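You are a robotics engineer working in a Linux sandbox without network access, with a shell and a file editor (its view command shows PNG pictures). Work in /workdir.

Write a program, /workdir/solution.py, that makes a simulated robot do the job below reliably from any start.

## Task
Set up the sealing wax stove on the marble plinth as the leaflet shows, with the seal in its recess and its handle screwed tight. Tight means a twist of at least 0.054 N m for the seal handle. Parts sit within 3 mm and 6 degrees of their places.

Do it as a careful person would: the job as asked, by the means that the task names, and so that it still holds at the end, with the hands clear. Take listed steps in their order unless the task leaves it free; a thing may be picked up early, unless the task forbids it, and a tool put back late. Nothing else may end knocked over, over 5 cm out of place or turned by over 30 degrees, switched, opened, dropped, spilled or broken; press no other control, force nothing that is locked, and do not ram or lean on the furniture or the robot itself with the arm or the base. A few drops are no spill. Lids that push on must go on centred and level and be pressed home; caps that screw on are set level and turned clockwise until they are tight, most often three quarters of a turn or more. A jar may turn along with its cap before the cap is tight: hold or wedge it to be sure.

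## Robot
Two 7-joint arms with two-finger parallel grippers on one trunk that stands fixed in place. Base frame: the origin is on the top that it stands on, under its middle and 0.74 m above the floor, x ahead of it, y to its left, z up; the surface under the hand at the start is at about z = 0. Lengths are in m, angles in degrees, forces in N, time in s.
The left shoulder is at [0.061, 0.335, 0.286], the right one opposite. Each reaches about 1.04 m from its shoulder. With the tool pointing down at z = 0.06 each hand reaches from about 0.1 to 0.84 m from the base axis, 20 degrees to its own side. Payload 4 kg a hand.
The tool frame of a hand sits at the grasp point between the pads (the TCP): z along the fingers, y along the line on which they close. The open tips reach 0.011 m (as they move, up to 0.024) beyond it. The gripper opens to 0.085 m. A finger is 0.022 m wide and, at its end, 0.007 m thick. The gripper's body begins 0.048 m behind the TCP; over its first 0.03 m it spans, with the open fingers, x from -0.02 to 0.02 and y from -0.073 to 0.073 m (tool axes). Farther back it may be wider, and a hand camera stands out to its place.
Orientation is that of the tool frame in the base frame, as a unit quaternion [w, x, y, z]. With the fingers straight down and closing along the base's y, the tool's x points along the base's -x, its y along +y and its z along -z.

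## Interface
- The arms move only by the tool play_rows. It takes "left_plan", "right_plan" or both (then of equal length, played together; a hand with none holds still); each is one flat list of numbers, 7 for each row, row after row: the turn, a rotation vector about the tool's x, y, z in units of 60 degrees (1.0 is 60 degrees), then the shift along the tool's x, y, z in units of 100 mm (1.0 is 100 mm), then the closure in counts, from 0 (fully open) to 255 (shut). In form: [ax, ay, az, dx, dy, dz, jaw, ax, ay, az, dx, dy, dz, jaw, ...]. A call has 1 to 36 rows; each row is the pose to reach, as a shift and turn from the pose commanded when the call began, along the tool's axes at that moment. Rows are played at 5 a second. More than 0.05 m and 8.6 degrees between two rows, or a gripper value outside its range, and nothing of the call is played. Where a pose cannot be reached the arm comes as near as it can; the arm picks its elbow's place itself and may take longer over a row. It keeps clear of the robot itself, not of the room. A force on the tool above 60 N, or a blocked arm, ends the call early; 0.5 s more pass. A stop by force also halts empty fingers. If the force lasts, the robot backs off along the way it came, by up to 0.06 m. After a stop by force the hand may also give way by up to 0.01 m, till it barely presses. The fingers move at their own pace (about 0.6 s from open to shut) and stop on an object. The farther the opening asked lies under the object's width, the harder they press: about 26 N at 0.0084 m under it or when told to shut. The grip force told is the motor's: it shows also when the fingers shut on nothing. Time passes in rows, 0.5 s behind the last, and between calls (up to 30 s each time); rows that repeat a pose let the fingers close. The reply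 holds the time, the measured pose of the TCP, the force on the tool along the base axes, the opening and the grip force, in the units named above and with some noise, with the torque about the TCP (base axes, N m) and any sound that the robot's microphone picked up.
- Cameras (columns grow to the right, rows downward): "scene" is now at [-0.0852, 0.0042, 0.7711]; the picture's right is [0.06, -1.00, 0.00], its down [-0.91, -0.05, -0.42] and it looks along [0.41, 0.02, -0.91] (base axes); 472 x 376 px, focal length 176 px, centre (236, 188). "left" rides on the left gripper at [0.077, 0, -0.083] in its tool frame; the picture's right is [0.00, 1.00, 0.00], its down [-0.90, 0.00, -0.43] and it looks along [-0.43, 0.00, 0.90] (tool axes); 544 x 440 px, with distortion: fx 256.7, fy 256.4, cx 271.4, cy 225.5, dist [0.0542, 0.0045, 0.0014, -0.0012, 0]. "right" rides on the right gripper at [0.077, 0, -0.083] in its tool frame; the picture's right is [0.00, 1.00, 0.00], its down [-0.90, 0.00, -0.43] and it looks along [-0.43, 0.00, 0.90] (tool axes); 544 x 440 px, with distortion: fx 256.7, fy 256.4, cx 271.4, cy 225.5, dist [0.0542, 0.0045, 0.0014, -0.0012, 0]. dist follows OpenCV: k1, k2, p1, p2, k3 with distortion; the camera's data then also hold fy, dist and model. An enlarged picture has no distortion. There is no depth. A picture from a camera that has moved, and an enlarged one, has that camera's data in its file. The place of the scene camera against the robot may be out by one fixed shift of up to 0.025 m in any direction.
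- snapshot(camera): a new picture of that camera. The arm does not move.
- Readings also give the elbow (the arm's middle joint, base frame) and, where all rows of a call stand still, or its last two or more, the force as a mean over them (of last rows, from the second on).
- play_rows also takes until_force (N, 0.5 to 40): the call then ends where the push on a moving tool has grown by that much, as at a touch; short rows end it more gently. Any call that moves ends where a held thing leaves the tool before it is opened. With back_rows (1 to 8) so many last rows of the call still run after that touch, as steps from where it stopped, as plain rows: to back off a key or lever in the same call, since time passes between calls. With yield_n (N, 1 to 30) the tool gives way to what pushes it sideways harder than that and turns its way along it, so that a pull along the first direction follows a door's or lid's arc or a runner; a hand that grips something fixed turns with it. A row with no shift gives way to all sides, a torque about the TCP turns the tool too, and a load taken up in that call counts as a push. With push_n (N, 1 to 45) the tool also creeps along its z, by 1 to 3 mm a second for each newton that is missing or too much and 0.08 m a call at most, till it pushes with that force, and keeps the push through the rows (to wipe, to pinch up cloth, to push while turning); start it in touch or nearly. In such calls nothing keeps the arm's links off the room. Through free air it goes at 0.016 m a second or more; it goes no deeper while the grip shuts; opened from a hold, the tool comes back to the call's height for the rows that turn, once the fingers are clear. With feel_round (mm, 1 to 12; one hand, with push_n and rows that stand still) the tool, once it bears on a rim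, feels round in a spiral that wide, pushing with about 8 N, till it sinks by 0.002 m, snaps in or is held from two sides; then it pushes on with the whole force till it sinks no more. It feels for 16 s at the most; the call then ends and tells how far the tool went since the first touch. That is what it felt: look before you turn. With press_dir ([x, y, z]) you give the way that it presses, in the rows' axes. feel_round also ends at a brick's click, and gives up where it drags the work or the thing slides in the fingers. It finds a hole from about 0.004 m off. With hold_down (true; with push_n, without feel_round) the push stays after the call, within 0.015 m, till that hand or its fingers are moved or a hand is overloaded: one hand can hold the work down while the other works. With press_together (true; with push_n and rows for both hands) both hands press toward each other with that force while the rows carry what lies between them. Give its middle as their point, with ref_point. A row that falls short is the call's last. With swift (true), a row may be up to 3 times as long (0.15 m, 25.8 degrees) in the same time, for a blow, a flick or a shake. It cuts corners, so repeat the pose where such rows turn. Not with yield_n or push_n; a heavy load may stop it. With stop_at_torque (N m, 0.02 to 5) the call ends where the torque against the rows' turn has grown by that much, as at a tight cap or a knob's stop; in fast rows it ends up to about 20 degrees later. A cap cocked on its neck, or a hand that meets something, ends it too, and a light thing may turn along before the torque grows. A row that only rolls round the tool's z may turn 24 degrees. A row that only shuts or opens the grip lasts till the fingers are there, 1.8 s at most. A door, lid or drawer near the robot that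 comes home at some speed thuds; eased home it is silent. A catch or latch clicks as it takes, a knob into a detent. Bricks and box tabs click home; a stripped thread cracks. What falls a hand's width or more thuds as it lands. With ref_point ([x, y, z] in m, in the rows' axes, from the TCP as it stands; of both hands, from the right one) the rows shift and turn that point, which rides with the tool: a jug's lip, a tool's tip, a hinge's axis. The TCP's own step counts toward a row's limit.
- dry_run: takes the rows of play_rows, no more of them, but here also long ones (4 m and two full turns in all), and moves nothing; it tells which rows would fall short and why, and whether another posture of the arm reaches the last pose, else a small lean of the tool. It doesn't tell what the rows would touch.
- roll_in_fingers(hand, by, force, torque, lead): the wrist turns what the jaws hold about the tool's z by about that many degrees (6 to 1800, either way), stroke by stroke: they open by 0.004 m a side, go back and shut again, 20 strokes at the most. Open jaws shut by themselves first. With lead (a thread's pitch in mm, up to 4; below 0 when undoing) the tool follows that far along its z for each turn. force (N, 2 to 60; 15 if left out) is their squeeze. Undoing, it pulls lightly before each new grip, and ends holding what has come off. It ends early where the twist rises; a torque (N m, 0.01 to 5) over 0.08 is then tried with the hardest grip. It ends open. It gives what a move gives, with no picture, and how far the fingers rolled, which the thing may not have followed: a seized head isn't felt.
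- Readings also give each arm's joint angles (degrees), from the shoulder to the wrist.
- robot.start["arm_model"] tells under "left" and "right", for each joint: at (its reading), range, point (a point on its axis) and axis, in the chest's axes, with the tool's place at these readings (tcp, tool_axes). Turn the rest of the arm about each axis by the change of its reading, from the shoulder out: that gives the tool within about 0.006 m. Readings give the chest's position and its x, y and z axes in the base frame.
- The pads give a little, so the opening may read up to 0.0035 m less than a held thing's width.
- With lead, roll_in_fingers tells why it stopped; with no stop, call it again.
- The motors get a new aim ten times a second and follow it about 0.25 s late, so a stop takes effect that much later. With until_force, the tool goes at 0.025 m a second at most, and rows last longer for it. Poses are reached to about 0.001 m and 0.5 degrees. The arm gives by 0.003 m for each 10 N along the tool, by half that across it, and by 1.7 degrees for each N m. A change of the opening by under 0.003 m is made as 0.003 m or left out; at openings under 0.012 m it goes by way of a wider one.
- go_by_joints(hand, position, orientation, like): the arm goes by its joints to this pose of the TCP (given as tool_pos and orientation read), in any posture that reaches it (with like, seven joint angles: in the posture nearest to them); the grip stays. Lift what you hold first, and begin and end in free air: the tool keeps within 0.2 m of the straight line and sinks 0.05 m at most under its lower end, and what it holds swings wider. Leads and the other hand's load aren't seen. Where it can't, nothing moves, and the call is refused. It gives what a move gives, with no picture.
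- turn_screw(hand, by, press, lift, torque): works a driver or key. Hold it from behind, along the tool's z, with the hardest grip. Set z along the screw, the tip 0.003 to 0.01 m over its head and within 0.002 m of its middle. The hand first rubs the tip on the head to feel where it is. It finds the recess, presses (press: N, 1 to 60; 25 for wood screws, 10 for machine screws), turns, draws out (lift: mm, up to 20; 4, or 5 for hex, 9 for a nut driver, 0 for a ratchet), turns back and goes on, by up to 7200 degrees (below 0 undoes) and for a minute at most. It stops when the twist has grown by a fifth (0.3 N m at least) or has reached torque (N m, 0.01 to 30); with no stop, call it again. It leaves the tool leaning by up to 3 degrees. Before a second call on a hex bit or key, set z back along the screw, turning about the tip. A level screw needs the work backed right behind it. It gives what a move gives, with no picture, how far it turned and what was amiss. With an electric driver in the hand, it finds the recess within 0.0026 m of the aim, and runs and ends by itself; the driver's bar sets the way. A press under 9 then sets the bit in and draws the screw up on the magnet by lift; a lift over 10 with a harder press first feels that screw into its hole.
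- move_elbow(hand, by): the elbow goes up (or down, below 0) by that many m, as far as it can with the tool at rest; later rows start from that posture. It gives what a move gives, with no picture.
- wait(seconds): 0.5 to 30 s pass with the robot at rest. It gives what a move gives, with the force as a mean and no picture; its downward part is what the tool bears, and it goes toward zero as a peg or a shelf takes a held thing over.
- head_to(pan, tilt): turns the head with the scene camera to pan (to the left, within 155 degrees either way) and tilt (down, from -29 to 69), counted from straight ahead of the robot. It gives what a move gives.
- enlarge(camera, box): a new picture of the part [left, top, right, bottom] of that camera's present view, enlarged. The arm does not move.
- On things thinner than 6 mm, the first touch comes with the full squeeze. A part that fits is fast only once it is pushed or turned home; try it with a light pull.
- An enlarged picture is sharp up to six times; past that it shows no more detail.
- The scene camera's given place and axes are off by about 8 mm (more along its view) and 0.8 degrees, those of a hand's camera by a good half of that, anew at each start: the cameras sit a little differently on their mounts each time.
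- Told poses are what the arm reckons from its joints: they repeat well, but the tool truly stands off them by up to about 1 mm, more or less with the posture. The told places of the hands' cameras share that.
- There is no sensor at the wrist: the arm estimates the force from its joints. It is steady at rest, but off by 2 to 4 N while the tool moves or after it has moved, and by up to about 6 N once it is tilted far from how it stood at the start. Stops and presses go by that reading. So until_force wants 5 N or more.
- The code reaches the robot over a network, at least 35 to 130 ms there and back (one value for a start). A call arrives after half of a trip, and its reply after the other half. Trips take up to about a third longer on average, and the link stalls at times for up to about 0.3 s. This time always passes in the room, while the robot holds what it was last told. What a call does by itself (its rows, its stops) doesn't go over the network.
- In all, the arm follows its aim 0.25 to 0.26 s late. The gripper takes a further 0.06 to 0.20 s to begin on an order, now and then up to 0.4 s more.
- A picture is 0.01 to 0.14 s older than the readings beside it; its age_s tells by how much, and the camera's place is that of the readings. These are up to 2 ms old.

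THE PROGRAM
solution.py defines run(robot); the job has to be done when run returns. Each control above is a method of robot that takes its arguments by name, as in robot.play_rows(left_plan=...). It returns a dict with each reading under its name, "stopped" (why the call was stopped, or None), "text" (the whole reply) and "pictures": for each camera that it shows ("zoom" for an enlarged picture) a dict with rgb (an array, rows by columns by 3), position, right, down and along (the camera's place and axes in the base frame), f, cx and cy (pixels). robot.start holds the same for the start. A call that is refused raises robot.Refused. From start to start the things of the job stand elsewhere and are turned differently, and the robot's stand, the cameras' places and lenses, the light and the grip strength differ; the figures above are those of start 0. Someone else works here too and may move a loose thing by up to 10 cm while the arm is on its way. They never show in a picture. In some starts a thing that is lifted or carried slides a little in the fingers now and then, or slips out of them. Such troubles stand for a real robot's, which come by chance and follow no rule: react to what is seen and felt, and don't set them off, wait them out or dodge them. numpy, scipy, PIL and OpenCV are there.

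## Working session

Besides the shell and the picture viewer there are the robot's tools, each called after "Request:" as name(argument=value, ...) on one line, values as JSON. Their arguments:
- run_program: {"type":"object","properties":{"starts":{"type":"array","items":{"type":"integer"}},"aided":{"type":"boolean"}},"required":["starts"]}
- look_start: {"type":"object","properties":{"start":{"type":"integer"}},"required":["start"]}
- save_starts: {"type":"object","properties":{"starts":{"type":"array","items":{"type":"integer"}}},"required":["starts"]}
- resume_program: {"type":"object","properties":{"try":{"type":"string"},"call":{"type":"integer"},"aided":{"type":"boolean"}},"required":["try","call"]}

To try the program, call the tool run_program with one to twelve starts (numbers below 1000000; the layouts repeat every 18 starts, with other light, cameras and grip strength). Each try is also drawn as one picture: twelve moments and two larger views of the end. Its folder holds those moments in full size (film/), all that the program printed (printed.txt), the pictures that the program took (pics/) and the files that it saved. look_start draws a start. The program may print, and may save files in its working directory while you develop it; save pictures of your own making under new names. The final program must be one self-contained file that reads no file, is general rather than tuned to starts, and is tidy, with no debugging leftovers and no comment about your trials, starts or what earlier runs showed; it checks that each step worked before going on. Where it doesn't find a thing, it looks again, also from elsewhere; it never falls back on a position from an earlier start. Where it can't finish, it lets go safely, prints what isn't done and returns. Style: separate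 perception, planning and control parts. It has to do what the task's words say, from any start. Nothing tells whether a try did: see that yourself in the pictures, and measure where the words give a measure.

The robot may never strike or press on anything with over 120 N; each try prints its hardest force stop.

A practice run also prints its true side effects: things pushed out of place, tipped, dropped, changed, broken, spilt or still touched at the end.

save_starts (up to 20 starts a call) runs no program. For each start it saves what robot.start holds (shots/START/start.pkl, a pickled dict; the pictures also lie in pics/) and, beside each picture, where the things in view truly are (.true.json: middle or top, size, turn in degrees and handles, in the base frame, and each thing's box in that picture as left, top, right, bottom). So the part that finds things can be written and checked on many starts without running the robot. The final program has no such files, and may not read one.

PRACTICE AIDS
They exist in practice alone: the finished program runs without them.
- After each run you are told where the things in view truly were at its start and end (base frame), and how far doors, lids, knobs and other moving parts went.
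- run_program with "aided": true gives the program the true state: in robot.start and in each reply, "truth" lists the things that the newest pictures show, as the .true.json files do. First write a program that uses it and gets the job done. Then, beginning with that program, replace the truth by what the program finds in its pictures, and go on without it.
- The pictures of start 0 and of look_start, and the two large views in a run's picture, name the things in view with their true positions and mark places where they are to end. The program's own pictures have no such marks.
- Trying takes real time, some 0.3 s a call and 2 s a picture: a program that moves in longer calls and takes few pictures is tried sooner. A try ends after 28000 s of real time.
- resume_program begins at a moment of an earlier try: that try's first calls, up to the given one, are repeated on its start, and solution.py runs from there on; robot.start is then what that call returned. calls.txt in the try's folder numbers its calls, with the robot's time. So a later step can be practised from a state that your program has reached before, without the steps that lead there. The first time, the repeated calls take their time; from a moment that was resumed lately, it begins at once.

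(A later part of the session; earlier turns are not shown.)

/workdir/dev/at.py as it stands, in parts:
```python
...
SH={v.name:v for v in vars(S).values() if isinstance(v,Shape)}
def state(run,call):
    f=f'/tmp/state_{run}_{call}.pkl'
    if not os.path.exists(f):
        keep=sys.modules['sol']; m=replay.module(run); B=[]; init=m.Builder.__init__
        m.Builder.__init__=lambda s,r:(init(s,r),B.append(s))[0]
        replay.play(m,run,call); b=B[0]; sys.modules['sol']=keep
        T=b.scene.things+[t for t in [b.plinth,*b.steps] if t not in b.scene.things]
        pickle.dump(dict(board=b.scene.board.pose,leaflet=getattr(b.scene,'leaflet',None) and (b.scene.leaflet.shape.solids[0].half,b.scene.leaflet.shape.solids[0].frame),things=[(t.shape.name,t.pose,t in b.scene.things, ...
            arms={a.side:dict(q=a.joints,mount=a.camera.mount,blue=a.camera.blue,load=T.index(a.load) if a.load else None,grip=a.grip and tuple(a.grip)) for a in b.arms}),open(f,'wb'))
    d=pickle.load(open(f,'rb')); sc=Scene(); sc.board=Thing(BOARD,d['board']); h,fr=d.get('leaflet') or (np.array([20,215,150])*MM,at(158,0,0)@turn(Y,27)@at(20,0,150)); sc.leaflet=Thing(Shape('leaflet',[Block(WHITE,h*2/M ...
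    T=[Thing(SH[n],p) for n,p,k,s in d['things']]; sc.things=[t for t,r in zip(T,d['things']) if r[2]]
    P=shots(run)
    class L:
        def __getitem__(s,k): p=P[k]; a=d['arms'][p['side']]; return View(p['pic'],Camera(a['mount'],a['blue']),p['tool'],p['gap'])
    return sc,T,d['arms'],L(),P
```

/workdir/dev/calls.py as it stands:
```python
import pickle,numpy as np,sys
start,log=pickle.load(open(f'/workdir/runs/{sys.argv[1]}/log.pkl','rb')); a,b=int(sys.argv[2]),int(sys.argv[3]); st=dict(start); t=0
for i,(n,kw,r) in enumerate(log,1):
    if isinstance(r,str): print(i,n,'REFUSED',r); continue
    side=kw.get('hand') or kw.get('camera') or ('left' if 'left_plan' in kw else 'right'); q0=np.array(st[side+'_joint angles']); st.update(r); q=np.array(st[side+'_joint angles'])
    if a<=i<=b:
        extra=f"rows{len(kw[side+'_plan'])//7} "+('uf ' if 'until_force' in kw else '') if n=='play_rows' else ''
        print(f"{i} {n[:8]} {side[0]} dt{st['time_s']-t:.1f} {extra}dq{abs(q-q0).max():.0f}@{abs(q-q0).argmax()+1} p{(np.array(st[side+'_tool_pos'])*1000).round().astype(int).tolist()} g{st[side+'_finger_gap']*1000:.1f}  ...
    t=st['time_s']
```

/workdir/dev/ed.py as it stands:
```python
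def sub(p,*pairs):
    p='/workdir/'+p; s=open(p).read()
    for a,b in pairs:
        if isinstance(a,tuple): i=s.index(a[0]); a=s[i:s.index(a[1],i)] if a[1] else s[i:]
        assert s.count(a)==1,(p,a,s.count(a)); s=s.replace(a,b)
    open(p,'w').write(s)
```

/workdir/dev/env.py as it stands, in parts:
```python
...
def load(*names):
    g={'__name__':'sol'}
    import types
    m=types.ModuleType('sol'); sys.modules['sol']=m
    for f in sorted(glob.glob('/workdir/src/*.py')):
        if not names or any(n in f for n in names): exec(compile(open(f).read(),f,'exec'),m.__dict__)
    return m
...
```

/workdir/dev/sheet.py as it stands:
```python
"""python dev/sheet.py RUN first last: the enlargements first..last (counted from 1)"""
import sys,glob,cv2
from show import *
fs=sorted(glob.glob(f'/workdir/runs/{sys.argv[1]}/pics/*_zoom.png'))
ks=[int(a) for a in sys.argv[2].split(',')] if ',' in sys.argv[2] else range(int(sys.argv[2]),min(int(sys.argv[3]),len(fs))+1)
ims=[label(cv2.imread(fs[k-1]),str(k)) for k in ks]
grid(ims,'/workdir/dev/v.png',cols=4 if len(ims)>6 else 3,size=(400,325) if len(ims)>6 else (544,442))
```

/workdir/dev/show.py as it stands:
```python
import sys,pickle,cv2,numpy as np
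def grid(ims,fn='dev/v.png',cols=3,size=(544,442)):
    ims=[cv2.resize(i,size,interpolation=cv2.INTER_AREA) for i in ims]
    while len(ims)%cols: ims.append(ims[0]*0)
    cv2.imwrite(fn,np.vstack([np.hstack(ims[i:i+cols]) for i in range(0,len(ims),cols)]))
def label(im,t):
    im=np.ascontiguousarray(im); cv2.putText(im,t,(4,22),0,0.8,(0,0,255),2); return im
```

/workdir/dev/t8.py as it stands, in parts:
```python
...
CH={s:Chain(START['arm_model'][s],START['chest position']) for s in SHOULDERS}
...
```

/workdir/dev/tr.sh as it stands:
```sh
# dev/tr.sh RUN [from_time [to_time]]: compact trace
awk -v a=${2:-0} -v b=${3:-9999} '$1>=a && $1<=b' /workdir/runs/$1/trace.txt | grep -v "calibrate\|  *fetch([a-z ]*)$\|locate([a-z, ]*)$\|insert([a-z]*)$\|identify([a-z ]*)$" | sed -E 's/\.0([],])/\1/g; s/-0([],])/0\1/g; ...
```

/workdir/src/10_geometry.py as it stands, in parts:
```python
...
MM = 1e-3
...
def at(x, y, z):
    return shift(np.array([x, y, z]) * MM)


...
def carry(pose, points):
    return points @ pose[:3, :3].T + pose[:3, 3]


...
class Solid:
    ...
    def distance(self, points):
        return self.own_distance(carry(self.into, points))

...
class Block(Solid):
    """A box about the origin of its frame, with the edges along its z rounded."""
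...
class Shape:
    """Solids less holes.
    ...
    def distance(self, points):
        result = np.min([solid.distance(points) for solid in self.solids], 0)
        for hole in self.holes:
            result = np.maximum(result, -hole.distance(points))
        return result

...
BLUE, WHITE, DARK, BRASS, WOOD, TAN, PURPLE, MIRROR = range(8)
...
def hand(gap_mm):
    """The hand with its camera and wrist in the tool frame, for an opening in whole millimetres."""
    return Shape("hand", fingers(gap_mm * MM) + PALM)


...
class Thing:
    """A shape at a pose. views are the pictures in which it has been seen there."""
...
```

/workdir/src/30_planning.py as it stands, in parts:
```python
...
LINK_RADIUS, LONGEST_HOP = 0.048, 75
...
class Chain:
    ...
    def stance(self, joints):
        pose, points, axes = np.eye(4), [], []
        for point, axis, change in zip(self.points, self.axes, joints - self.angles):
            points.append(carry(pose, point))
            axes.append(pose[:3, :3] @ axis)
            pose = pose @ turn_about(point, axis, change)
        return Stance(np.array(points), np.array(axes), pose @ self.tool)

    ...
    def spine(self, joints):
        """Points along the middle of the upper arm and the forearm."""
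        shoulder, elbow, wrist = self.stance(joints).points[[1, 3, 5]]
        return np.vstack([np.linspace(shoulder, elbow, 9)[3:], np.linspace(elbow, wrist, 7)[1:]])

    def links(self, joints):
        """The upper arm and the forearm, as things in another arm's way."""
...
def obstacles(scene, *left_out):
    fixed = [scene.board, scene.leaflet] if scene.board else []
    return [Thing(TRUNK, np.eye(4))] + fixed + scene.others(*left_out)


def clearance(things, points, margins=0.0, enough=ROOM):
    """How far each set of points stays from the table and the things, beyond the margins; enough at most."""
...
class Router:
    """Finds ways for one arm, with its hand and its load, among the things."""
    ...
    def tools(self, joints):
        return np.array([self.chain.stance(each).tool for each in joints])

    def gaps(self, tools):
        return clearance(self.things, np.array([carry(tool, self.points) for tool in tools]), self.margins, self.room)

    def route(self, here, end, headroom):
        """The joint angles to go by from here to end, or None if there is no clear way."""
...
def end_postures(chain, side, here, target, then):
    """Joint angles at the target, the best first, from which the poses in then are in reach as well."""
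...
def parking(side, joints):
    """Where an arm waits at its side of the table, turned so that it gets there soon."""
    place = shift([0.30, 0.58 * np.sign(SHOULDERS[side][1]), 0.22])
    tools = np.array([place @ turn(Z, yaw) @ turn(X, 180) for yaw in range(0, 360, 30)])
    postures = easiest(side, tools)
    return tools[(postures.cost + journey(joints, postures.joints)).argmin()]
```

```bash
cd /workdir && grep -n "install(spoon" runs/019_start1/trace.txt; W=170 bash dev/tr.sh 019_start1 215 420 | grep -v "travel.*ok" | head -70
```

```text
149: 301.0 c188 p52 install(spoon)
 215.2 c124 p37 sight_load(left) s[0.66,0.67] d[0.1,0,0] r[0,-0.1,0] L[-0.4,-0.3,-0.7] r[0.4,-0.7,0] gap11.8 err[-0.5,-0.7,0.1] tilt 0/0
 215.2 c124 p37 accept(plinth) ok s[0.76] d[-0.7,-0.1,-0.2] r[-0.1,-0.1,0.1] err[-0.2,-0.2,-0.8] tilt 0/0
 216.8 c125 p37 creep() ok left[0.1,-0.2,-0.3]
 217.8 c127 p38 sight_load(left) s[0.69,0.69] d[0,0.1,0] r[0.1,-0.1,0] L[-0.4,-0.2,-0.5] r[0.4,-0.6,0] gap11.8 err[-0.5,-0.5,-0.6] tilt 0/0
 217.8 c127 p38 accept(plinth) ok s[0.75] d[0,0.2,0.1] r[0,0,0] err[-0.2,0,-0.7] tilt 0/0
 221.0 c128 p38 creep() ok left[0.1,0.2,3]
 224.7 c132 p39 accept(plinth) ok s[0.8] d[0.3,0,-0.2] r[0,0,0.1] err[0.1,0.1,-0.9] tilt 0/0
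 224.7 c132 p39 is_seated(pillar) ok s[0.63] d[-0.6,-0.1,-0.4] r[-0.7,1.3,0] err[-0.1,-0.4,-0.5] tilt 0/0
 224.7 c132 p39 install(plate)
 229.1 c135 p40 accept(plate) ok s[0.68] d[-0.7,0.8,-0.1] r[0,-0.1,0.1] err[0,-0.2,-0.1] tilt 0/0
 233.0 c136 p40 creep() ok left[-0.2,0.2,-0.3]
 234.4 c138 p41 sight_load(left) s[0.77,0.77] d[-0.4,0.1,0] r[-0.5,-0.1,-0.1] L[-0.3,0.1,0] r[-0.7,-0.1,0] gap58.1 err[-0.3,-0.1,-0.1] tilt 0/1
 236.7 c140 p41 DROP plate at [370,76,50] bottom 45
 242.5 c144 p41 search(plate)
 246.2 c148 p43 accept(plate) ok s[0.69] [371.2,72.4,22.7] err[0.2,-1.6,-2.3] tilt 14/14
 252.2 c152 p44 accept(plate) ok s[0.75] d[-0.3,1.2,1.5] r[1.1,-1.2,-0.3] err[-0.1,-0.4,-0.7] tilt 14/14
 256.1 c153 p44 creep() ok left[0.2,0.5,-0.1]
 258.0 c155 p45 sight_load(left) s[0.73,0.73] d[-0.3,0.3,0] r[0.3,-0.2,0.1] L[-0.2,0.3,0.1] r[0.4,-0.3,0] gap58.1 err[-0.3,-0.2,-0.7] tilt 14/14
 261.8 c158 p45 DROP plate at [252,13,66] bottom 58
 267.4 c162 p45 search(plate)
 271.2 c166 p47 accept(plate) ok s[0.72] [251.7,13.5,15] err[0.7,-0.5,0] tilt 0/0
 277.9 c170 p48 accept(plate) ok s[0.71] d[-0.6,0.6,0] r[0,0,0.1] err[0.1,0,0] tilt 0/0
 281.9 c171 p48 creep() ok left[-0.5,0.5,0.1]
 283.8 c173 p49 sight_load(left) s[0.76,0.76] d[0.1,0,-0.1] r[-0.1,-0.1,0] L[0.1,0,-0.1] r[-0.2,-0.1,0] gap58.1 err[0.1,0,0] tilt 0/0
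 291.3 c180 p50 sight_load(left) s[0.83,0.83] d[0,0,0] r[0,0,0] L[0,0,0] r[-0.1,0,0] gap58.1 err[0.1,0.1,-0.5] tilt 0/0
 291.3 c180 p50 accept(plinth) ok s[0.65] d[-0.4,0.2,0] r[0,0.1,-0.2] err[-0.3,0.2,-0.9] tilt 0/0
 293.0 c181 p50 creep() ok left[-0.3,0.3,-0.2]
 293.9 c183 p51 sight_load(left) s[0.83,0.83] d[0,0,0] r[0,0,0] L[0,0,0] r[-0.1,0,0] gap58.1 err[0.2,-0.3,-0.7] tilt 0/0
 293.9 c183 p51 accept(plinth) ok s[0.7] d[0.1,-0.2,-0.1] r[0,-0.1,0] err[-0.2,0,-1] tilt 0/0
 297.6 c184 p51 creep() ok left[0,-0.6,3.2]
 301.0 c188 p52 accept(plinth) ok s[0.72] d[0.2,-0.5,0.1] r[0,0,0.1] err[0,-0.5,-0.8] tilt 0/0
 301.0 c188 p52 is_seated(plate) ok s[0.8] d[0.2,-0.5,0.1] r[-0.2,0.1,0.4] err[-0.2,-0.3,-0.3] tilt 0/0
 301.0 c188 p52 install(spoon)
 312.6 c193 p53 accept(spoon) ok s[0.83] d[0.4,0.3,-0.2] r[-1.7,0.8,0.3] err[-0.8,-0.1,-0.5] tilt 1/1
 316.5 c194 p53 creep() ok left[-0.2,-0.6,-0.1]
 317.9 c196 p54 sight_load(right) s[0.8,0.8] d[-0.2,-0.5,-0.1] r[0.1,0.2,0] L[-0.2,-0.5,-0.2] r[0.1,0.5,0] gap12.6 err[-1,0.4,-0.6] tilt 1/1
 318.9 c197 p54 STOP play_rows stopped in row 1 (right hand): the held thing left the tool; the commanded pose is now the measured one
 320.5 c198 p54 search(spoon)
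 324.2 c202 p56 accept(spoon) ok s[0.82] [391.3,-328.6,22.8] err[-0.7,-0.6,-1.2] tilt 1/1
 331.9 c206 p57 accept(spoon) ok s[0.83] d[0.5,0.7,0.5] r[1.3,-0.1,-0.2] err[-0.3,0.1,-0.7] tilt 2/1
 335.8 c207 p57 creep() ok left[-0.4,-0.8,-0.3]
 337.2 c209 p58 sight_load(right) s[0.77,0.77] d[0,-1,0] r[0.1,0.1,-0.2] L[0,-1,0.1] r[0.7,0.4,-0.4] gap12.6 err[-0.3,0.1,-0.7] tilt 2/1
 347.1 c215 p58 DROP spoon at [286,-107,115] bottom 101
 352.6 c219 p58 search(spoon)
 366.2 c231 p64 accept(spoon) NO s[0.09] [269.6,450.5,7.7] err[51.6,648.5,-13.3] tilt 9/168
 366.2 c231 p64 accept(spoon) NO s[0.08] [266,458.4,7.7] err[48,656.4,-13.3] tilt 9/168
 366.2 c231 p64 accept(spoon) NO s[0.07] [314.2,416.9,7.7] err[96.2,614.9,-13.3] tilt 9/168
 385.2 c243 p70 accept(spoon) NO s[0.12] [330.2,596.3,-9.7] err[112.2,794.3,-30.7] tilt 9/168
 385.2 c243 p70 accept(spoon) NO s[0.11] [320.2,534.1,7.7] err[102.2,732.1,-13.3] tilt 9/168
 385.2 c243 p70 accept(spoon) NO s[0.11] [265.7,460.2,7.7] err[47.7,658.2,-13.3] tilt 9/168
 385.2 c243 p70 accept(spoon) NO s[0.07] [357.2,634.4,7.7] err[139.2,832.4,-13.3] tilt 9/168
 398.4 c245 p70 POSTURE off [-8,0,-8,0,0,0,0]
```

View /workdir/runs/019_start1/film.png

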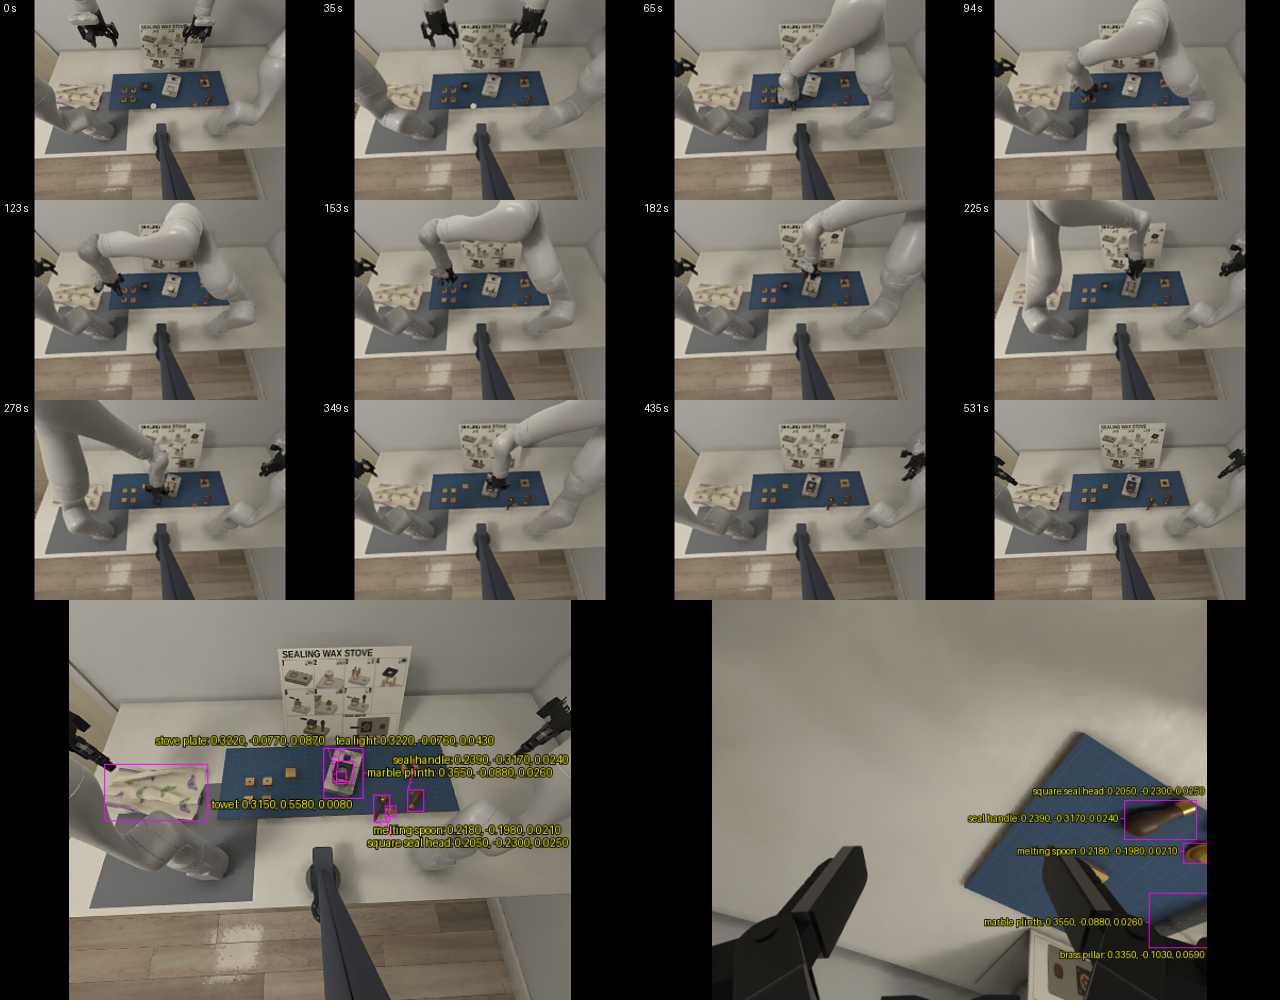

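```bash
cd /workdir && W=150 bash dev/tr.sh 019_start6 | grep -v "travel.*ok" | grep -A14 "DROP spoon" | head -24; echo ======; W=150 bash dev/tr.sh 019_start12 | grep -A200 "install(handle" | cut -c1-150 | grep -v "travel.*NO" | head -75
```

```text
 308.4 c177 p46 DROP spoon at [318,-105,115] bottom 103
 313.9 c181 p46 search(spoon)
 317.1 c185 p48 accept(spoon) ok s[0.53] [290.4,-107,55] err[-8.6,0,-27] tilt 40/45
 326.6 c191 p51 accept(spoon) NO s[0.38] d[2.6,2.6,39.1] r[-2.2,31.8,-8.3] err[-6,2.6,12.1] tilt 13/45
 326.6 c191 p51 accept(spoon) NO s[0.38] d[2.9,2.7,38.9] r[0.1,29.6,-7.9] err[-5.7,2.8,11.9] tilt 13/45
 326.6 c191 p51 locate(right,spoon) TROUBLE it is no longer where it was
 326.6 c191 p51 search(spoon)
 339.2 c195 p53 accept(spoon) NO s[0.15] [310.9,-105.8,93.3] err[11.9,1.2,11.3] tilt 2/45
 345.0 c199 p55 accept(spoon) NO s[0.43] [276.6,-91.9,34.2] err[-22.4,15.1,-47.8] tilt 34/45
 353.8 c205 p59 accept(spoon) NO s[0.1] [268.1,459,7.7] err[-30.9,566,-74.3] tilt 9/45
 353.8 c205 p59 accept(spoon) NO s[0.08] [269.1,453.8,7.7] err[-29.9,560.8,-74.3] tilt 9/45
 353.8 c205 p59 accept(spoon) NO s[0.07] [313.9,420.3,7.7] err[14.9,527.3,-74.3] tilt 9/45
 374.5 c217 p65 accept(spoon) NO s[0.13] [328.5,598.1,-9.7] err[29.5,705.1,-91.7] tilt 9/45
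 374.5 c217 p65 accept(spoon) NO s[0.11] [264.2,462.5,7.7] err[-34.8,569.5,-74.3] tilt 9/45
 374.5 c217 p65 accept(spoon) NO s[0.1] [332.9,519.2,7.7] err[33.9,626.2,-74.3] tilt 9/45
======
 558.3 c339 p81 install(handle)
 564.3 c340 p81 travel(right) ok [300,-580,220] lean0 j[-45,11,2,112,0,57,-73]
 574.7 c346 p81 travel(left) ok [161,-284,97] lean20 j[73,45,0,83,-22,40,-117]
 575.9 c348 p82 accept(handle) ok s[0.69] d[-4.3,1.5,0] r[-0.1,0,-0.3] err[-1.8,0,0] tilt 84/84
 581.2 c349 p82 creep() ok left[0.4,-0.5,0.5]
 582.5 c351 p83 sight_load(left) s[0.65,0.66] d[0.5,0,0.2] r[0.3,-0.2,-0.2] L[0.7,0.4,0.4] r[0.6,-0.4,-0.4] gap17.6 err[-1.3,-0.1,0.2] tilt 84/84
 583.5 c352 p83 set_down(left)
 589.0 c356 p83 DROP handle at [329,-298,59] bottom 46
 594.7 c360 p83 set_down(left) TROUBLE it has slipped out of the fingers
 594.7 c360 p83 search(handle)
 603.1 c364 p83 travel(left) ok [300,580,220] lean0 j[-46,11,1,111,0,58,-13]
 607.4 c365 p83 travel(right) ok [496,-298,327] lean7 j[4,23,-1,74,0,90,-4]
 608.9 c368 p85 accept(handle) ok s[0.7] [336.9,-293.5,33.4] err[1.9,-1.5,0.4] tilt 110/109
 618.0 c370 p85 travel(right) ok [331,-340,97] lean51 j[-49,41,2,131,-52,57,-25]
 619.0 c372 p86 accept(handle) ok s[0.71,0.46] d[-2.8,0.5,0.4] r[-0.1,0.1,0.1] err[-0.9,-1,0.8] tilt 109/109
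 627.5 c373 p86 creep() ok left[-0.5,-0.1,0.1]
 628.6 c375 p87 sight_load(right) s[0.35,0.33] d[-1,0.3,0.1] r[0,0.1,-0.3] L[-0.1,1.9,0.4] r[-1.2,0.5,0.1] gap17.6 err[0.2,-0.6,0.9] tilt 109/109
 629.6 c376 p87 set_down(right)
 644.4 c384 p87 DROP handle at [253,10,60] bottom 21
 649.6 c388 p87 set_down(right) TROUBLE it has slid in the fingers
 649.6 c388 p87 set_down(right)
 651.9 c390 p87 travel(right) ok [252,62,45] lean60 j[-7,75,-52,112,-16,26,123]
 652.8 c392 p88 sight_load(right) s[0.06,0.18] d[0,0,0] r[0,0,0] L[0.3,-2.1,-12.8] r[-6.9,-4.9,-0.2] gap25.0 err[-2.3,4.8,17.8] tilt 0/48
 657.4 c394 p88 creep() TROUBLE it has slid in the fingers
 657.4 c394 p88 set_down(right)
 660.3 c397 p88 travel(right) ok [252,62,45] lean60 j[-7,75,-52,112,-17,26,124]
 661.3 c399 p89 sight_load(right) s[0.05,0.2] d[0,0,0] r[0,0,0] L[0.4,-1.9,-11.5] r[-5.8,-7.8,0.4] gap23.7 err[-2.3,4.8,14.4] tilt 0/67
 664.1 c400 p89 creep() ok left[0.3,-0.2,8.1]
 667.2 c404 p90 accept(handle) ok s[0.67] d[0,-1.1,-24.7] r[-58.9,-59.6,-12.4] err[0,0.5,0] tilt 84/84
 677.7 c407 p90 travel(right) ok [215,108,107] lean20 j[61,48,-33,86,38,74,21]
 678.8 c409 p91 accept(handle) ok s[0.66,0.4] d[0.5,-0.1,0.5] r[1.3,-0.8,-0.1] err[0.4,0.5,0.4] tilt 83/84
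 686.1 c410 p91 creep() ok left[-0.1,-0.3,0.1]
 687.4 c412 p92 sight_load(right) s[0.31,0.35] d[0,0.1,-0.1] r[0.1,0.1,-0.1] L[0.1,-1,-1.3] r[-0.9,-0.7,0.2] gap28.5 err[0.4,0.5,0.4] tilt 83/84
 688.3 c413 p92 set_down(right)
 697.7 c417 p92 travel(right) ok [331,-37,82] lean63 j[-23,73,-53,104,-7,48,119]
 698.6 c419 p93 sight_load(right) s[0.47,0.49] d[-0.3,0,0.1] r[-0.1,0,0] L[-1.1,0.7,-1.3] r[-1,-0.9,0] gap28.5 err[0.3,-0.1,0.9] tilt 0/1
 701.6 c420 p93 creep() ok left[0.3,-0.6,8.8]
 704.6 c424 p94 accept(handle) ok s[0.58] d[-0.9,0.2,-0.8] r[0.1,-0.2,0] err[-1.3,0.5,-0.5] tilt 0/0
 709.5 c427 p94 travel(right) ok [321,-26,152] lean0 j[16,32,-48,107,29,54,110]
 710.4 c429 p95 accept(handle) ok s[0.57,0.53] d[0.2,-0.6,-0.1] r[0,0.1,0] err[-1.1,-0.1,-0.5] tilt 0/0
 715.0 c430 p95 creep() ok left[0.3,0.1,-0.1]
 716.1 c432 p96 sight_load(right) s[0.47,0.47] d[1.2,-0.4,0.1] r[-0.3,0.3,0] L[0.7,-0.3,0.7] r[-0.6,0,0] gap28.8 err[0.1,-0.4,-0.4] tilt 0/1
 721.1 c435 p96 travel(right) ok [372,-218,139] lean1 j[19,17,-2,122,2,40,65]
 722.1 c437 p97 sight_load(right) s[0.37,0.37] d[0,0,0] r[0,0,0] L[-0.1,-0.6,-0.7] r[0.4,0,0] gap28.8 err[0.1,0.2,-0.4] tilt 0/1
 722.1 c437 p97 accept(plinth) ok s[0.74] d[0.1,0.6,0.1] r[0.1,0,0.2] err[-0.4,-0.1,-0.6] tilt 0/0
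 723.6 c438 p97 creep() ok left[0.1,0.3,0.1]
 724.5 c440 p98 sight_load(right) s[0.38,0.4] d[0,0,0] r[0,0,0] L[0.1,-0.3,-0.3] r[0.5,0.3,0] gap28.8 err[0,0.5,-0.2] tilt 0/0
 724.5 c440 p98 accept(plinth) ok s[0.73] d[-0.1,-0.1,0] r[0,0,0] err[-0.5,-0.2,-0.7] tilt 0/0
 727.7 c441 p98 creep() ok left[0.3,0,3.5]
 727.7 c441 p98 screw_in(right)
 735.1 c442 p98 rolled 100.0 strokes 2
 742.8 c443 p98 rolled 100.0 strokes 2
 751.1 c444 p98 rolled 100.0 strokes 2
 754.1 c448 p99 accept(plinth) ok s[0.86] d[-0.8,0.8,0.1] r[-0.1,0,-0.2] err[-1.2,0.6,-0.5] tilt 0/0
 754.1 c448 p99 is_seated(handle) NO s[0.49] d[1.6,-1.4,0.3] r[1,1.2,0] err[0.4,-0.6,-4.2] tilt 2/0 cpu1.7
 754.1 c448 p99 fetch(handle) TROUBLE no hand can get at the handle
 754.1 c448 p99 search(handle)
 754.1 c448 p99 search(handle) TROUBLE the right arm finds no way to its side
 754.1 c448 p99 search(handle)
 754.1 c448 p99 search(handle) TROUBLE the right arm finds no way to its side
 754.1 c448 p99 search(handle)
 754.1 c448 p99 search(handle) TROUBLE the right arm finds no way to its side
 754.1 c448 p99 search(handle)
 754.1 c448 p99 search(handle) TROUBLE the right arm finds no way to its side
 754.1 c448 p99 search(handle)
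 754.1 c448 p99 search(handle) TROUBLE the right arm finds no way to its side
 754.1 c448 p99 search(handle)
 754.1 c448 p99 search(handle) TROUBLE the right arm finds no way to its side
 754.1 c448 p99 search(handle)
 754.1 c448 p99 search(handle) TROUBLE the right arm finds no way to its side
 754.1 c448 p99 search(handle)
 754.1 c448 p99 search(handle) TROUBLE the right arm finds no way to its side
 754.1 c448 p99 search(handle)
 754.1 c448 p99 search(handle) TROUBLE the right arm finds no way to its side
 754.1 c448 p99 search(handle)
```

```bash
cd /workdir && W=150 bash dev/tr.sh 019_start14 | grep -A200 "install(handle" | cut -c1-150 | grep -v "travel.*ok" | head -60
```

```text
 549.4 c321 p81 install(handle)
 563.3 c327 p82 accept(handle) ok s[0.57,0.45] d[-3.8,-0.4,-0.6] r[2.3,0.1,0.1] err[-0.3,0.5,-0.1] tilt 76/76
 570.5 c328 p82 creep() ok left[0.2,-0.3,0.5]
 571.9 c330 p83 sight_load(right) s[0.38,0.38] d[-1.1,-0.2,0] r[0,0,-0.1] L[-0.7,0,-1.9] r[-0.3,-4.2,-0.6] gap28.3 err[-0.3,0.3,-0.2] tilt 76/76
 572.8 c331 p83 set_down(right)
 583.6 c336 p83 DROP handle at [241,175,60] bottom 22
 589.5 c340 p83 set_down(right) TROUBLE it has slipped out of the fingers
 589.5 c340 p83 search(handle)
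 600.9 c347 p88 accept(handle) ok s[0.49] [240.1,174.6,48.5] err[0.1,-0.4,-0.5] tilt 0/0
 612.5 c351 p89 accept(handle) ok s[0.58] d[-0.5,0.8,-0.1] r[0.1,-0.1,0] err[-0.4,0.4,-0.6] tilt 0/0
 616.6 c352 p89 creep() ok left[-1,0.6,-0.3]
 617.8 c354 p90 sight_load(right) s[0.5,0.52] d[-0.4,0.3,0] r[-0.4,0,0] L[-1,0.6,-0.8] r[-0.9,-0.6,0] gap28.3 err[-0.8,-0.3,-0.6] tilt 1/1
 621.1 c357 p90 DROP handle at [285,94,92] bottom 54
 626.4 c361 p90 search(handle)
 630.5 c365 p92 accept(handle) ok s[0.63] [286.5,132.8,23.9] err[-0.5,-1.2,-0.1] tilt 84/84
 648.3 c370 p93 accept(handle) ok s[0.61] d[1.6,0.8,0] r[0,0,-0.1] err[1.1,-0.4,-0.1] tilt 84/84
 653.5 c371 p93 creep() ok left[-0.1,0.2,-0.3]
 654.7 c373 p94 sight_load(left) s[0.61,0.62] d[0.1,0.2,-0.2] r[0.1,0,-0.1] L[-0.1,0,-1.3] r[0.2,0,-0.3] gap28.8 err[1.2,-0.2,-0.3] tilt 84/84
 657.5 c375 p94 search(handle)
 659.1 c376 p94 STOP go_by_joints stopped (left hand): the held thing left the tool; the commanded pose is now the measured one
 659.1 c376 p94 POSTURE off [-25,12,-5,60,-53,-55,155]
 671.7 c382 p96 accept(handle) ok s[0.61] [285.8,132,23.9] err[2.8,-1,-0.1] tilt 84/84
 681.8 c390 p101 accept(handle) ok s[0.35] d[-2,2.9,-0.5] r[0,0.7,-0.6] err[0.8,1.9,-0.6] tilt 84/84
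 694.7 c391 p101 creep() ok left[-1.3,0.4,-0.3]
 696.0 c393 p102 sight_load(left) s[0.4,0.44] d[-0.1,-2.2,-0.3] r[-0.2,0,0.1] L[0,-1.8,-3.4] r[6.9,0.2,0.4] gap28.3 err[0.7,-0.4,-0.8] tilt 84/84
 697.0 c394 p102 set_down(left)
 699.0 c396 p102 REFUSED go_by_joints it found no way there; nothing moved
 700.9 c398 p102 REFUSED go_by_joints it found no way there; nothing moved
 700.9 c398 p102 travel(left) NO [251,187,93] lean44 j[-8,26,-2,136,-53,50,-44]
 707.4 c400 p102 STOP go_by_joints stopped (left hand): the held thing left the tool; the commanded pose is now the measured one
 709.0 c401 p102 travel(left) TROUBLE it has slipped out of the fingers
 709.0 c401 p102 search(handle)
 715.0 c405 p104 accept(handle) ok s[0.64] [55.5,75.1,13] err[3.5,-1.9,0] tilt 84/84
 715.0 c405 p104 fetch(handle) TROUBLE no hand can get at the handle
 715.0 c405 p104 search(handle)
 721.0 c406 p104 POSTURE off [-5,0,-5,0,0,0,0]
 722.0 c409 p106 accept(handle) ok s[0.65] [54.2,75.1,12.9] err[2.2,-1.9,-0.1] tilt 84/84
 722.0 c409 p106 fetch(handle) TROUBLE no hand can get at the handle
 722.0 c409 p106 search(handle)
 726.6 c410 p106 POSTURE off [-5,0,-5,0,0,0,0]
 727.5 c413 p108 accept(handle) ok s[0.65] [54.2,75,12.9] err[2.2,-2,-0.1] tilt 84/84
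 727.5 c413 p108 fetch(handle) TROUBLE no hand can get at the handle
 727.5 c413 p108withdraw()
 737.1 c415 p108END cpu 166
```

```bash
cd /workdir/dev && cat > w2.py <<'E'
from at import *
import t8
sc,T,arms,V,P=state('019_start12',448)
Q={s:a['q'] for s,a in arms.items()}; print(Q)
side='right'; ch=t8.CH[side]
things=obstacles(sc)+[Thing(hand(40),t8.CH['left'].stance(Q['left']).tool)]+list(t8.CH['left'].links(Q['left']))
R=Router(ch,things,38)
pk=parking(side,Q[side])
print(R.gaps(R.tools([Q[side]])), clearance(things,ch.spine(Q[side])[None],LINK_RADIUS))
for e in end_postures(ch,side,Q[side],pk,()):
    print(e, R.route(Q[side],e,0))
print([ (t.shape.name,(t.middle/MM).round()) for t in T[-3:]])
E
python w2.py 2>&1 | tail -12; grep "754.1" ../runs/019_start12/trace.txt | head -20 | cut -c1-170
```

```text
seal handle: the right arm finds no way to its side
seal handle: the right arm finds no way to its side
seal handle: the right arm finds no way to its side
seal handle: the right arm finds no way to its side
Stopped: the seal handle won't go into its seat
Not done: a seal handle isn't in its place; the seal's handle isn't tight.
{'left': array([-45.7,  11.2,   1. , 111.3,  -0.4,  57.6, -13.1]), 'right': array([  80. ,   46.7,  101.4,  118.6,  -46.5,   77.9, -175.3])}
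[-0.02] [0.02]
[ -46.17   11.17    0.23  111.34   -0.05   57.49 -103.59] None
[  7.91  19.89  70.62 112.91 -21.32  61.97 -78.03] None
[ -96.13   24.19  -67.01  109.89   25.15   62.57 -131.15] None
[('seal head', array([ 371., -217.,   42.])), ('plinth', array([ 322., -200.,   25.])), ('seal handle', array([ 372., -219.,   85.]))]
 754.1 c448 p99  accept(plinth) ok s[0.86] d[-0.8,0.8,0.1] r[-0.1,0.0,-0.2] err[-1.2,0.6,-0.5] tilt 0/0
 754.1 c448 p99  travel(right) NO [372.0,-205.0,191.0] lean0 j[80.0,47.0,101.0,119.0,-46.0,78.0,-175.0]
 754.1 c448 p99  travel(right) NO [372.0,-231.0,191.0] lean0 j[80.0,47.0,101.0,119.0,-46.0,78.0,-175.0]
 754.1 c448 p99  travel(right) NO [385.0,-218.0,191.0] lean0 j[80.0,47.0,101.0,119.0,-46.0,78.0,-175.0]
 754.1 c448 p99  travel(right) NO [358.0,-218.0,191.0] lean0 j[80.0,47.0,101.0,119.0,-46.0,78.0,-175.0]
 754.1 c448 p99  is_seated(seal handle) NO s[0.49] d[1.6,-1.4,0.3] r[1.0,1.2,-0.0] err[0.4,-0.6,-4.2] tilt 2/0 cpu1.7
 754.1 c448 p99  fetch(seal handle)
 754.1 c448 p99   travel(right) NO [374.0,-219.0,189.0] lean1 j[80.0,47.0,101.0,119.0,-46.0,78.0,-175.0]
 754.1 c448 p99   travel(right) NO [373.0,-219.0,189.0] lean0 j[80.0,47.0,101.0,119.0,-46.0,78.0,-175.0]
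 754.1 c448 p99   travel(right) NO [375.0,-220.0,189.0] lean2 j[80.0,47.0,101.0,119.0,-46.0,78.0,-175.0]
 754.1 c448 p99   travel(right) NO [373.0,-220.0,189.0] lean1 j[80.0,47.0,101.0,119.0,-46.0,78.0,-175.0]
 754.1 c448 p99   travel(right) NO [372.0,-214.0,193.0] lean1 j[80.0,47.0,101.0,119.0,-46.0,78.0,-175.0]
 754.1 c448 p99   travel(right) NO [374.0,-234.0,187.0] lean10 j[80.0,47.0,101.0,119.0,-46.0,78.0,-175.0]
 754.1 c448 p99   travel(right) NO [380.0,-206.0,187.0] lean10 j[80.0,47.0,101.0,119.0,-46.0,78.0,-175.0]
 754.1 c448 p99   travel(right) NO [361.0,-211.0,187.0] lean10 j[80.0,47.0,101.0,119.0,-46.0,78.0,-175.0]
 754.1 c448 p99   travel(right) NO [385.0,-227.0,187.0] lean10 j[80.0,47.0,101.0,119.0,-46.0,78.0,-175.0]
 754.1 c448 p99   travel(right) NO [374.0,-221.0,189.0] lean1 j[80.0,47.0,101.0,119.0,-46.0,78.0,-175.0]
 754.1 c448 p99   fetch(seal handle) TROUBLE no hand can get at the seal handle
 754.1 c448 p99  search(seal handle)
 754.1 c448 p99   travel(right) NO [410.0,-219.0,303.0] lean12 j[80.0,47.0,101.0,119.0,-46.0,78.0,-175.0]
```

```bash
cd /workdir/dev && cat >> w2.py <<'E'
print(ch.limits)
tool=ch.stance(Q[side]).tool; print(tool)
pts=carry(tool,R.points)
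for t in things:
    d=t.distance(pts)-R.margins
    if d.min()<0.02: print(t.shape.name,d.min(),R.points[d.argmin()])
E
python w2.py 2>&1 | tail -14; python calls.py 019_start12 440 448 | cut -c1-260
```

```text
[ -96.13   24.19  -67.01  109.89   25.15   62.57 -131.15] None
[('seal head', array([ 371., -217.,   42.])), ('plinth', array([ 322., -200.,   25.])), ('seal handle', array([ 372., -219.,   85.]))]
[[-175.  175.]
 [-126.  126.]
 [-175.  175.]
 [   2.  145.]
 [-175.  175.]
 [-117.  117.]
 [-175.  175.]]
[[-0.83  0.56  0.    0.37]
 [ 0.56  0.83 -0.01 -0.22]
 [-0.01 -0.   -1.    0.19]
 [ 0.    0.    0.    1.  ]]
leaflet -0.023928612266335737 [-0.02 -0.05 -0.07]
440 enlarge r dt0.0 dq0@1 p[372, -217, 134] g28.8 F[-1.1, 0.1, 0.7] gf19.7  
441 play_row r dt3.2 rows9 uf dq2@6 p[372, -217, 123] g28.8 F[0.4, 0.2, 2.1] gf19.4 stopped in row 9 (right hand): the force on the tool changed by as muc 
442 roll_in_ r dt7.4 dq91@7 p[371, -218, 123] g42.2 F[-0.9, -0.7, 0.6] gf0.0  
443 roll_in_ r dt7.7 dq86@7 p[371, -217, 122] g42.2 F[0.1, 0.4, 2.0] gf0.1  
444 roll_in_ r dt8.3 dq63@7 p[371, -217, 122] g42.2 F[-0.6, 0.4, 1.7] gf0.1  
445 play_row r dt1.1 rows2 dq0@1 p[371, -217, 122] g38.4 F[-0.6, 0.4, 1.7] gf0.0  
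446 play_row r dt1.0 rows2 dq17@3 p[371, -216, 192] g38.4 F[-0.3, 1.3, 0.9] gf0.0  
447 play_row r dt0.9 rows2 dq0@1 p[371, -216, 192] g38.4 F[-0.6, 1.2, 0.3] gf0.1  
448 enlarge r dt0.0 dq0@1 p[371, -216, 192] g38.4 F[-0.6, 1.2, 0.3] gf0.1  
```

```bash
cd /workdir/dev && python - <<'E'
from ed import sub
sub('dev/at.py',
("leaflet=getattr(b.scene,'leaflet',None) and (b.scene.leaflet.shape.solids[0].half,b.scene.leaflet.shape.solids[0].frame)","leaflet=(b.scene.leaflet.shape.solids[0].half,b.scene.leaflet.shape.solids[0].frame,b.scene.leaflet.pose)"),
(("h,fr=d.get('leaflet')","\n    T=[Thing(SH"),"h,fr,lp=d['leaflet']; sc.leaflet=Thing(Shape('leaflet',[Block(WHITE,h*2/MM,fr)]),lp)"))
E
rm /tmp/state_*.pkl; cat calls.py; python - <<'E'
import pickle,numpy as np
np.set_printoptions(precision=3,suppress=True,linewidth=200)
s,L=pickle.load(open('/workdir/runs/019_start14/log.pkl','rb'))
for i in list(range(366,377))+list(range(382,401)):
    n,kw,r=L[i]
    if n=='go_by_joints': print(i+1,kw['hand'],np.round(kw['position'],3),np.round(kw['like']), r if isinstance(r,str) else (r['time_s'],r[kw['hand']+'_joint angles'],r[kw['hand']+'_tool_pos']))
E
```

```text
import pickle,numpy as np,sys
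start,log=pickle.load(open(f'/workdir/runs/{sys.argv[1]}/log.pkl','rb')); a,b=int(sys.argv[2]),int(sys.argv[3]); st=dict(start); t=0
for i,(n,kw,r) in enumerate(log,1):
    if isinstance(r,str): print(i,n,'REFUSED',r); continue
    side=kw.get('hand') or kw.get('camera') or ('left' if 'left_plan' in kw else 'right'); q0=np.array(st[side+'_joint angles']); st.update(r); q=np.array(st[side+'_joint angles'])
    if a<=i<=b:
        extra=f"rows{len(kw[side+'_plan'])//7} "+('uf ' if 'until_force' in kw else '') if n=='play_rows' else ''
        print(f"{i} {n[:8]} {side[0]} dt{st['time_s']-t:.1f} {extra}dq{abs(q-q0).max():.0f}@{abs(q-q0).argmax()+1} p{(np.array(st[side+'_tool_pos'])*1000).round().astype(int).tolist()} g{st[side+'_finger_gap']*1000:.1f} F{st[side+'_ft_force']} gf{st[side+'_grip_force']}",(r['stopped'] or '')[:70],r.get('heard',''))
    t=st['time_s']
367 right [ 0.3  -0.58  0.22] [ -46.   11.    0.  111.   -0.   57. -104.] (640.8, [-46.9, 11.1, -0.5, 111.6, 0.1, 57.1, -103.8], [0.2998, -0.5802, 0.2195])
368 left [0.304 0.193 0.102] [ -4.  28.   0. 132. -45.  45. 126.] (647.1, [-3.2, 28.0, 1.3, 132.1, -45.1, 45.3, 126.9], [0.3042, 0.1931, 0.1024])
376 left [0.455 0.133 0.327] [ 24.  23.   0.  74.  -3.  89. -24.] (659.1, [-0.3, 34.5, -5.3, 134.6, -55.9, 34.3, 130.9], [0.2981, 0.1549, 0.0637])
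377 left [0.298 0.155 0.128] [  3.  23.  -0. 132. -45.  46. 117.] (660.7, [2.4, 22.5, -1.7, 132.2, -45.1, 45.1, 116.2], [0.2979, 0.1552, 0.1287])
384 left [0.3   0.205 0.095] [-15.  35.   1. 134. -52.  49. -35.] (680.8, [-14.3, 34.6, 1.4, 134.4, -52.5, 49.1, -35.0], [0.3, 0.2055, 0.0945])
395 left [0.287 0.162 0.074] [-10.  38.  -4. 138. -63.  41. -30.] (699.0, [-10.2, 38.4, -4.3, 137.8, -63.2, 41.4, -29.6], [0.2873, 0.1617, 0.0737])
396 left [0.201 0.158 0.058] [-28.  60. -36. 130. -13.  37.  55.] it found no way there; nothing moved
397 left [0.287 0.162 0.134] [ -8.  26.  -2. 136. -53.  50. -44.] (700.9, [-8.2, 26.3, -1.5, 136.1, -53.3, 50.3, -44.4], [0.2871, 0.1617, 0.1346])
398 left [0.239 0.185 0.134] [-44.  54. -65. 125.   9.  51.  97.] it found no way there; nothing moved
399 left [0.274 0.158 0.093] [-10.  36.  -6. 136. -55.  45. -28.] (703.0, [-9.3, 35.5, -5.0, 136.3, -55.2, 44.9, -27.8], [0.2739, 0.1581, 0.0931])
400 left [0.198 0.168 0.093] [-16.  50. -31. 124. -13.  53.  41.] (707.4, [-15.7, 49.2, -30.6, 124.2, -14.1, 52.9, 41.0], [0.1978, 0.1676, 0.0931])
```

```bash
cd /workdir/dev && python calls.py 019_start14 370 378 | cut -c1-260;  python calls.py 019_start14 391 402 | cut -c1-260; python sheet.py 019_start14 94,102,104
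```

```text
370 enlarge l dt0.0 dq0@1 p[304, 193, 102] g38.4 F[-1.7, 0.7, -0.2] gf0.0  
371 play_row l dt5.2 rows8 uf dq15@5 p[292, 158, 44] g38.0 F[-2.2, 2.0, 0.7] gf0.0  
372 play_row l dt1.2 rows2 dq0@6 p[292, 158, 44] g28.8 F[-2.3, 2.2, 1.2] gf28.7  
373 enlarge l dt0.0 dq0@1 p[292, 158, 44] g28.8 F[-2.3, 2.2, 1.2] gf28.7  
374 play_row l dt1.2 rows1 dq5@7 p[292, 157, 61] g14.5 F[-1.7, 1.3, 12.2] gf13.3  
375 wait r dt1.6 dq0@1 p[300, -580, 219] g84.4 F[-1.1, 1.9, -0.5] gf0.0  
376 go_by_jo l dt1.6 dq2@7 p[298, 155, 64] g0.0 F[-1.7, 0.6, 0.4] gf21.8 stopped (left hand): the held thing left the tool; the commanded pose  
377 go_by_jo l dt1.6 dq15@7 p[298, 155, 129] g0.0 F[-2.0, 0.6, -0.6] gf21.7  
378 go_by_jo l dt7.9 dq141@7 p[455, 133, 387] g0.0 F[-2.0, 1.6, 0.0] gf21.7  
396 go_by_joints REFUSED it found no way there; nothing moved
398 go_by_joints REFUSED it found no way there; nothing moved
391 play_row l dt12.9 rows8 uf dq17@5 p[286, 163, 42] g38.0 F[-1.4, 1.6, 0.3] gf0.1  
392 play_row l dt1.3 rows2 dq0@7 p[288, 163, 42] g28.3 F[-1.3, 1.8, 0.4] gf29.0  
393 enlarge l dt0.0 dq0@1 p[288, 163, 42] g28.3 F[-1.3, 1.8, 0.4] gf29.0  
394 play_row l dt1.0 rows1 dq4@7 p[288, 162, 58] g28.3 F[-1.5, 0.6, -1.2] gf28.9  
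395 go_by_jo l dt2.0 dq4@7 p[287, 162, 74] g28.3 F[-1.5, 0.6, -0.3] gf29.1  
396 go_by_joints REFUSED it found no way there; nothing moved
397 go_by_jo l dt1.9 dq15@7 p[287, 162, 135] g28.3 F[-2.3, 1.4, 0.4] gf28.8  
398 go_by_joints REFUSED it found no way there; nothing moved
399 go_by_jo l dt2.1 dq17@7 p[274, 158, 93] g28.3 F[-1.9, 0.8, -0.2] gf29.1  
400 go_by_jo l dt4.4 dq69@7 p[198, 168, 93] g0.0 F[-2.8, 0.1, 0.0] gf22.2 stopped (left hand): the held thing left the tool; the commanded pose  
401 wait r dt1.6 dq0@1 p[300, -580, 219] g84.4 F[-0.8, 1.7, -0.2] gf0.0  
402 go_by_jo l dt4.2 dq69@7 p[335, 161, 328] g0.0 F[-1.2, 1.3, -0.3] gf22.8  
```

View /workdir/dev/v.png

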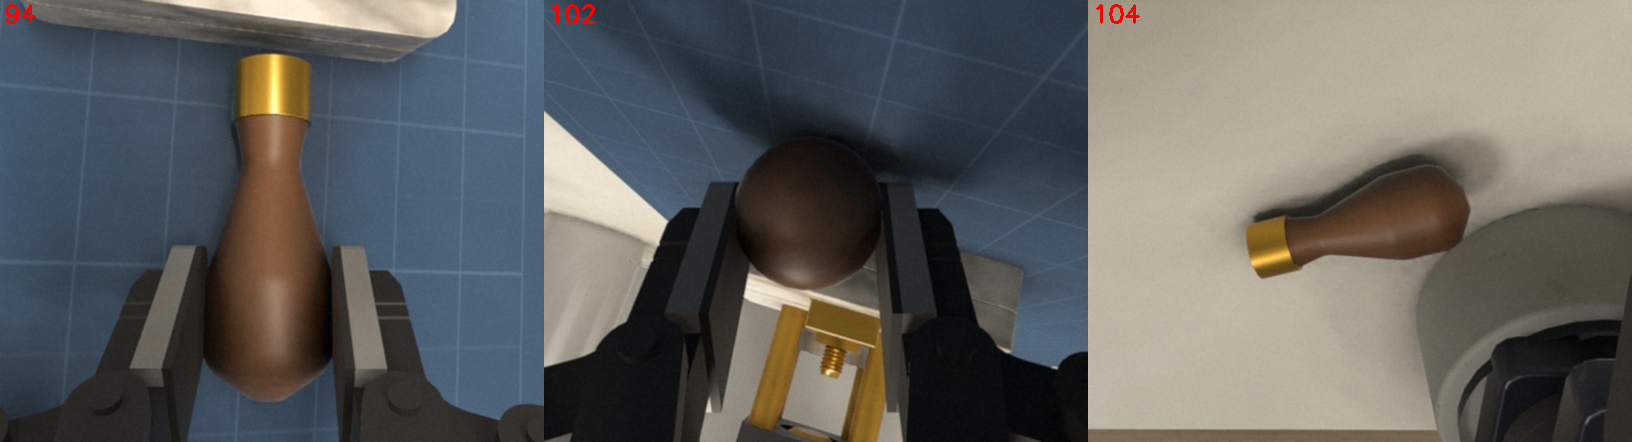

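```bash
cd /workdir/dev && cat sh2.py; python sh2.py 019_6:47,48,49,55 019_1:59,60
```

```text
"""python sh2.py RUN:pic,pic RUN:pic ..."""
import sys,glob,cv2
from show import *
ims=[]
for a in sys.argv[1:]:
    run,ks=a.split(':'); run=run.replace('_','_start'); fs=sorted(glob.glob(f'/workdir/runs/{run}/pics/*_zoom.png'))
    ims+=[label(cv2.imread(fs[int(k)-1]),f"{a.split(':')[0]}:{k}") for k in ks.split(',')]
grid(ims,'/workdir/dev/v.png',cols=4 if len(ims)>6 else 3,size=(400,325) if len(ims)>6 else (544,442))
```

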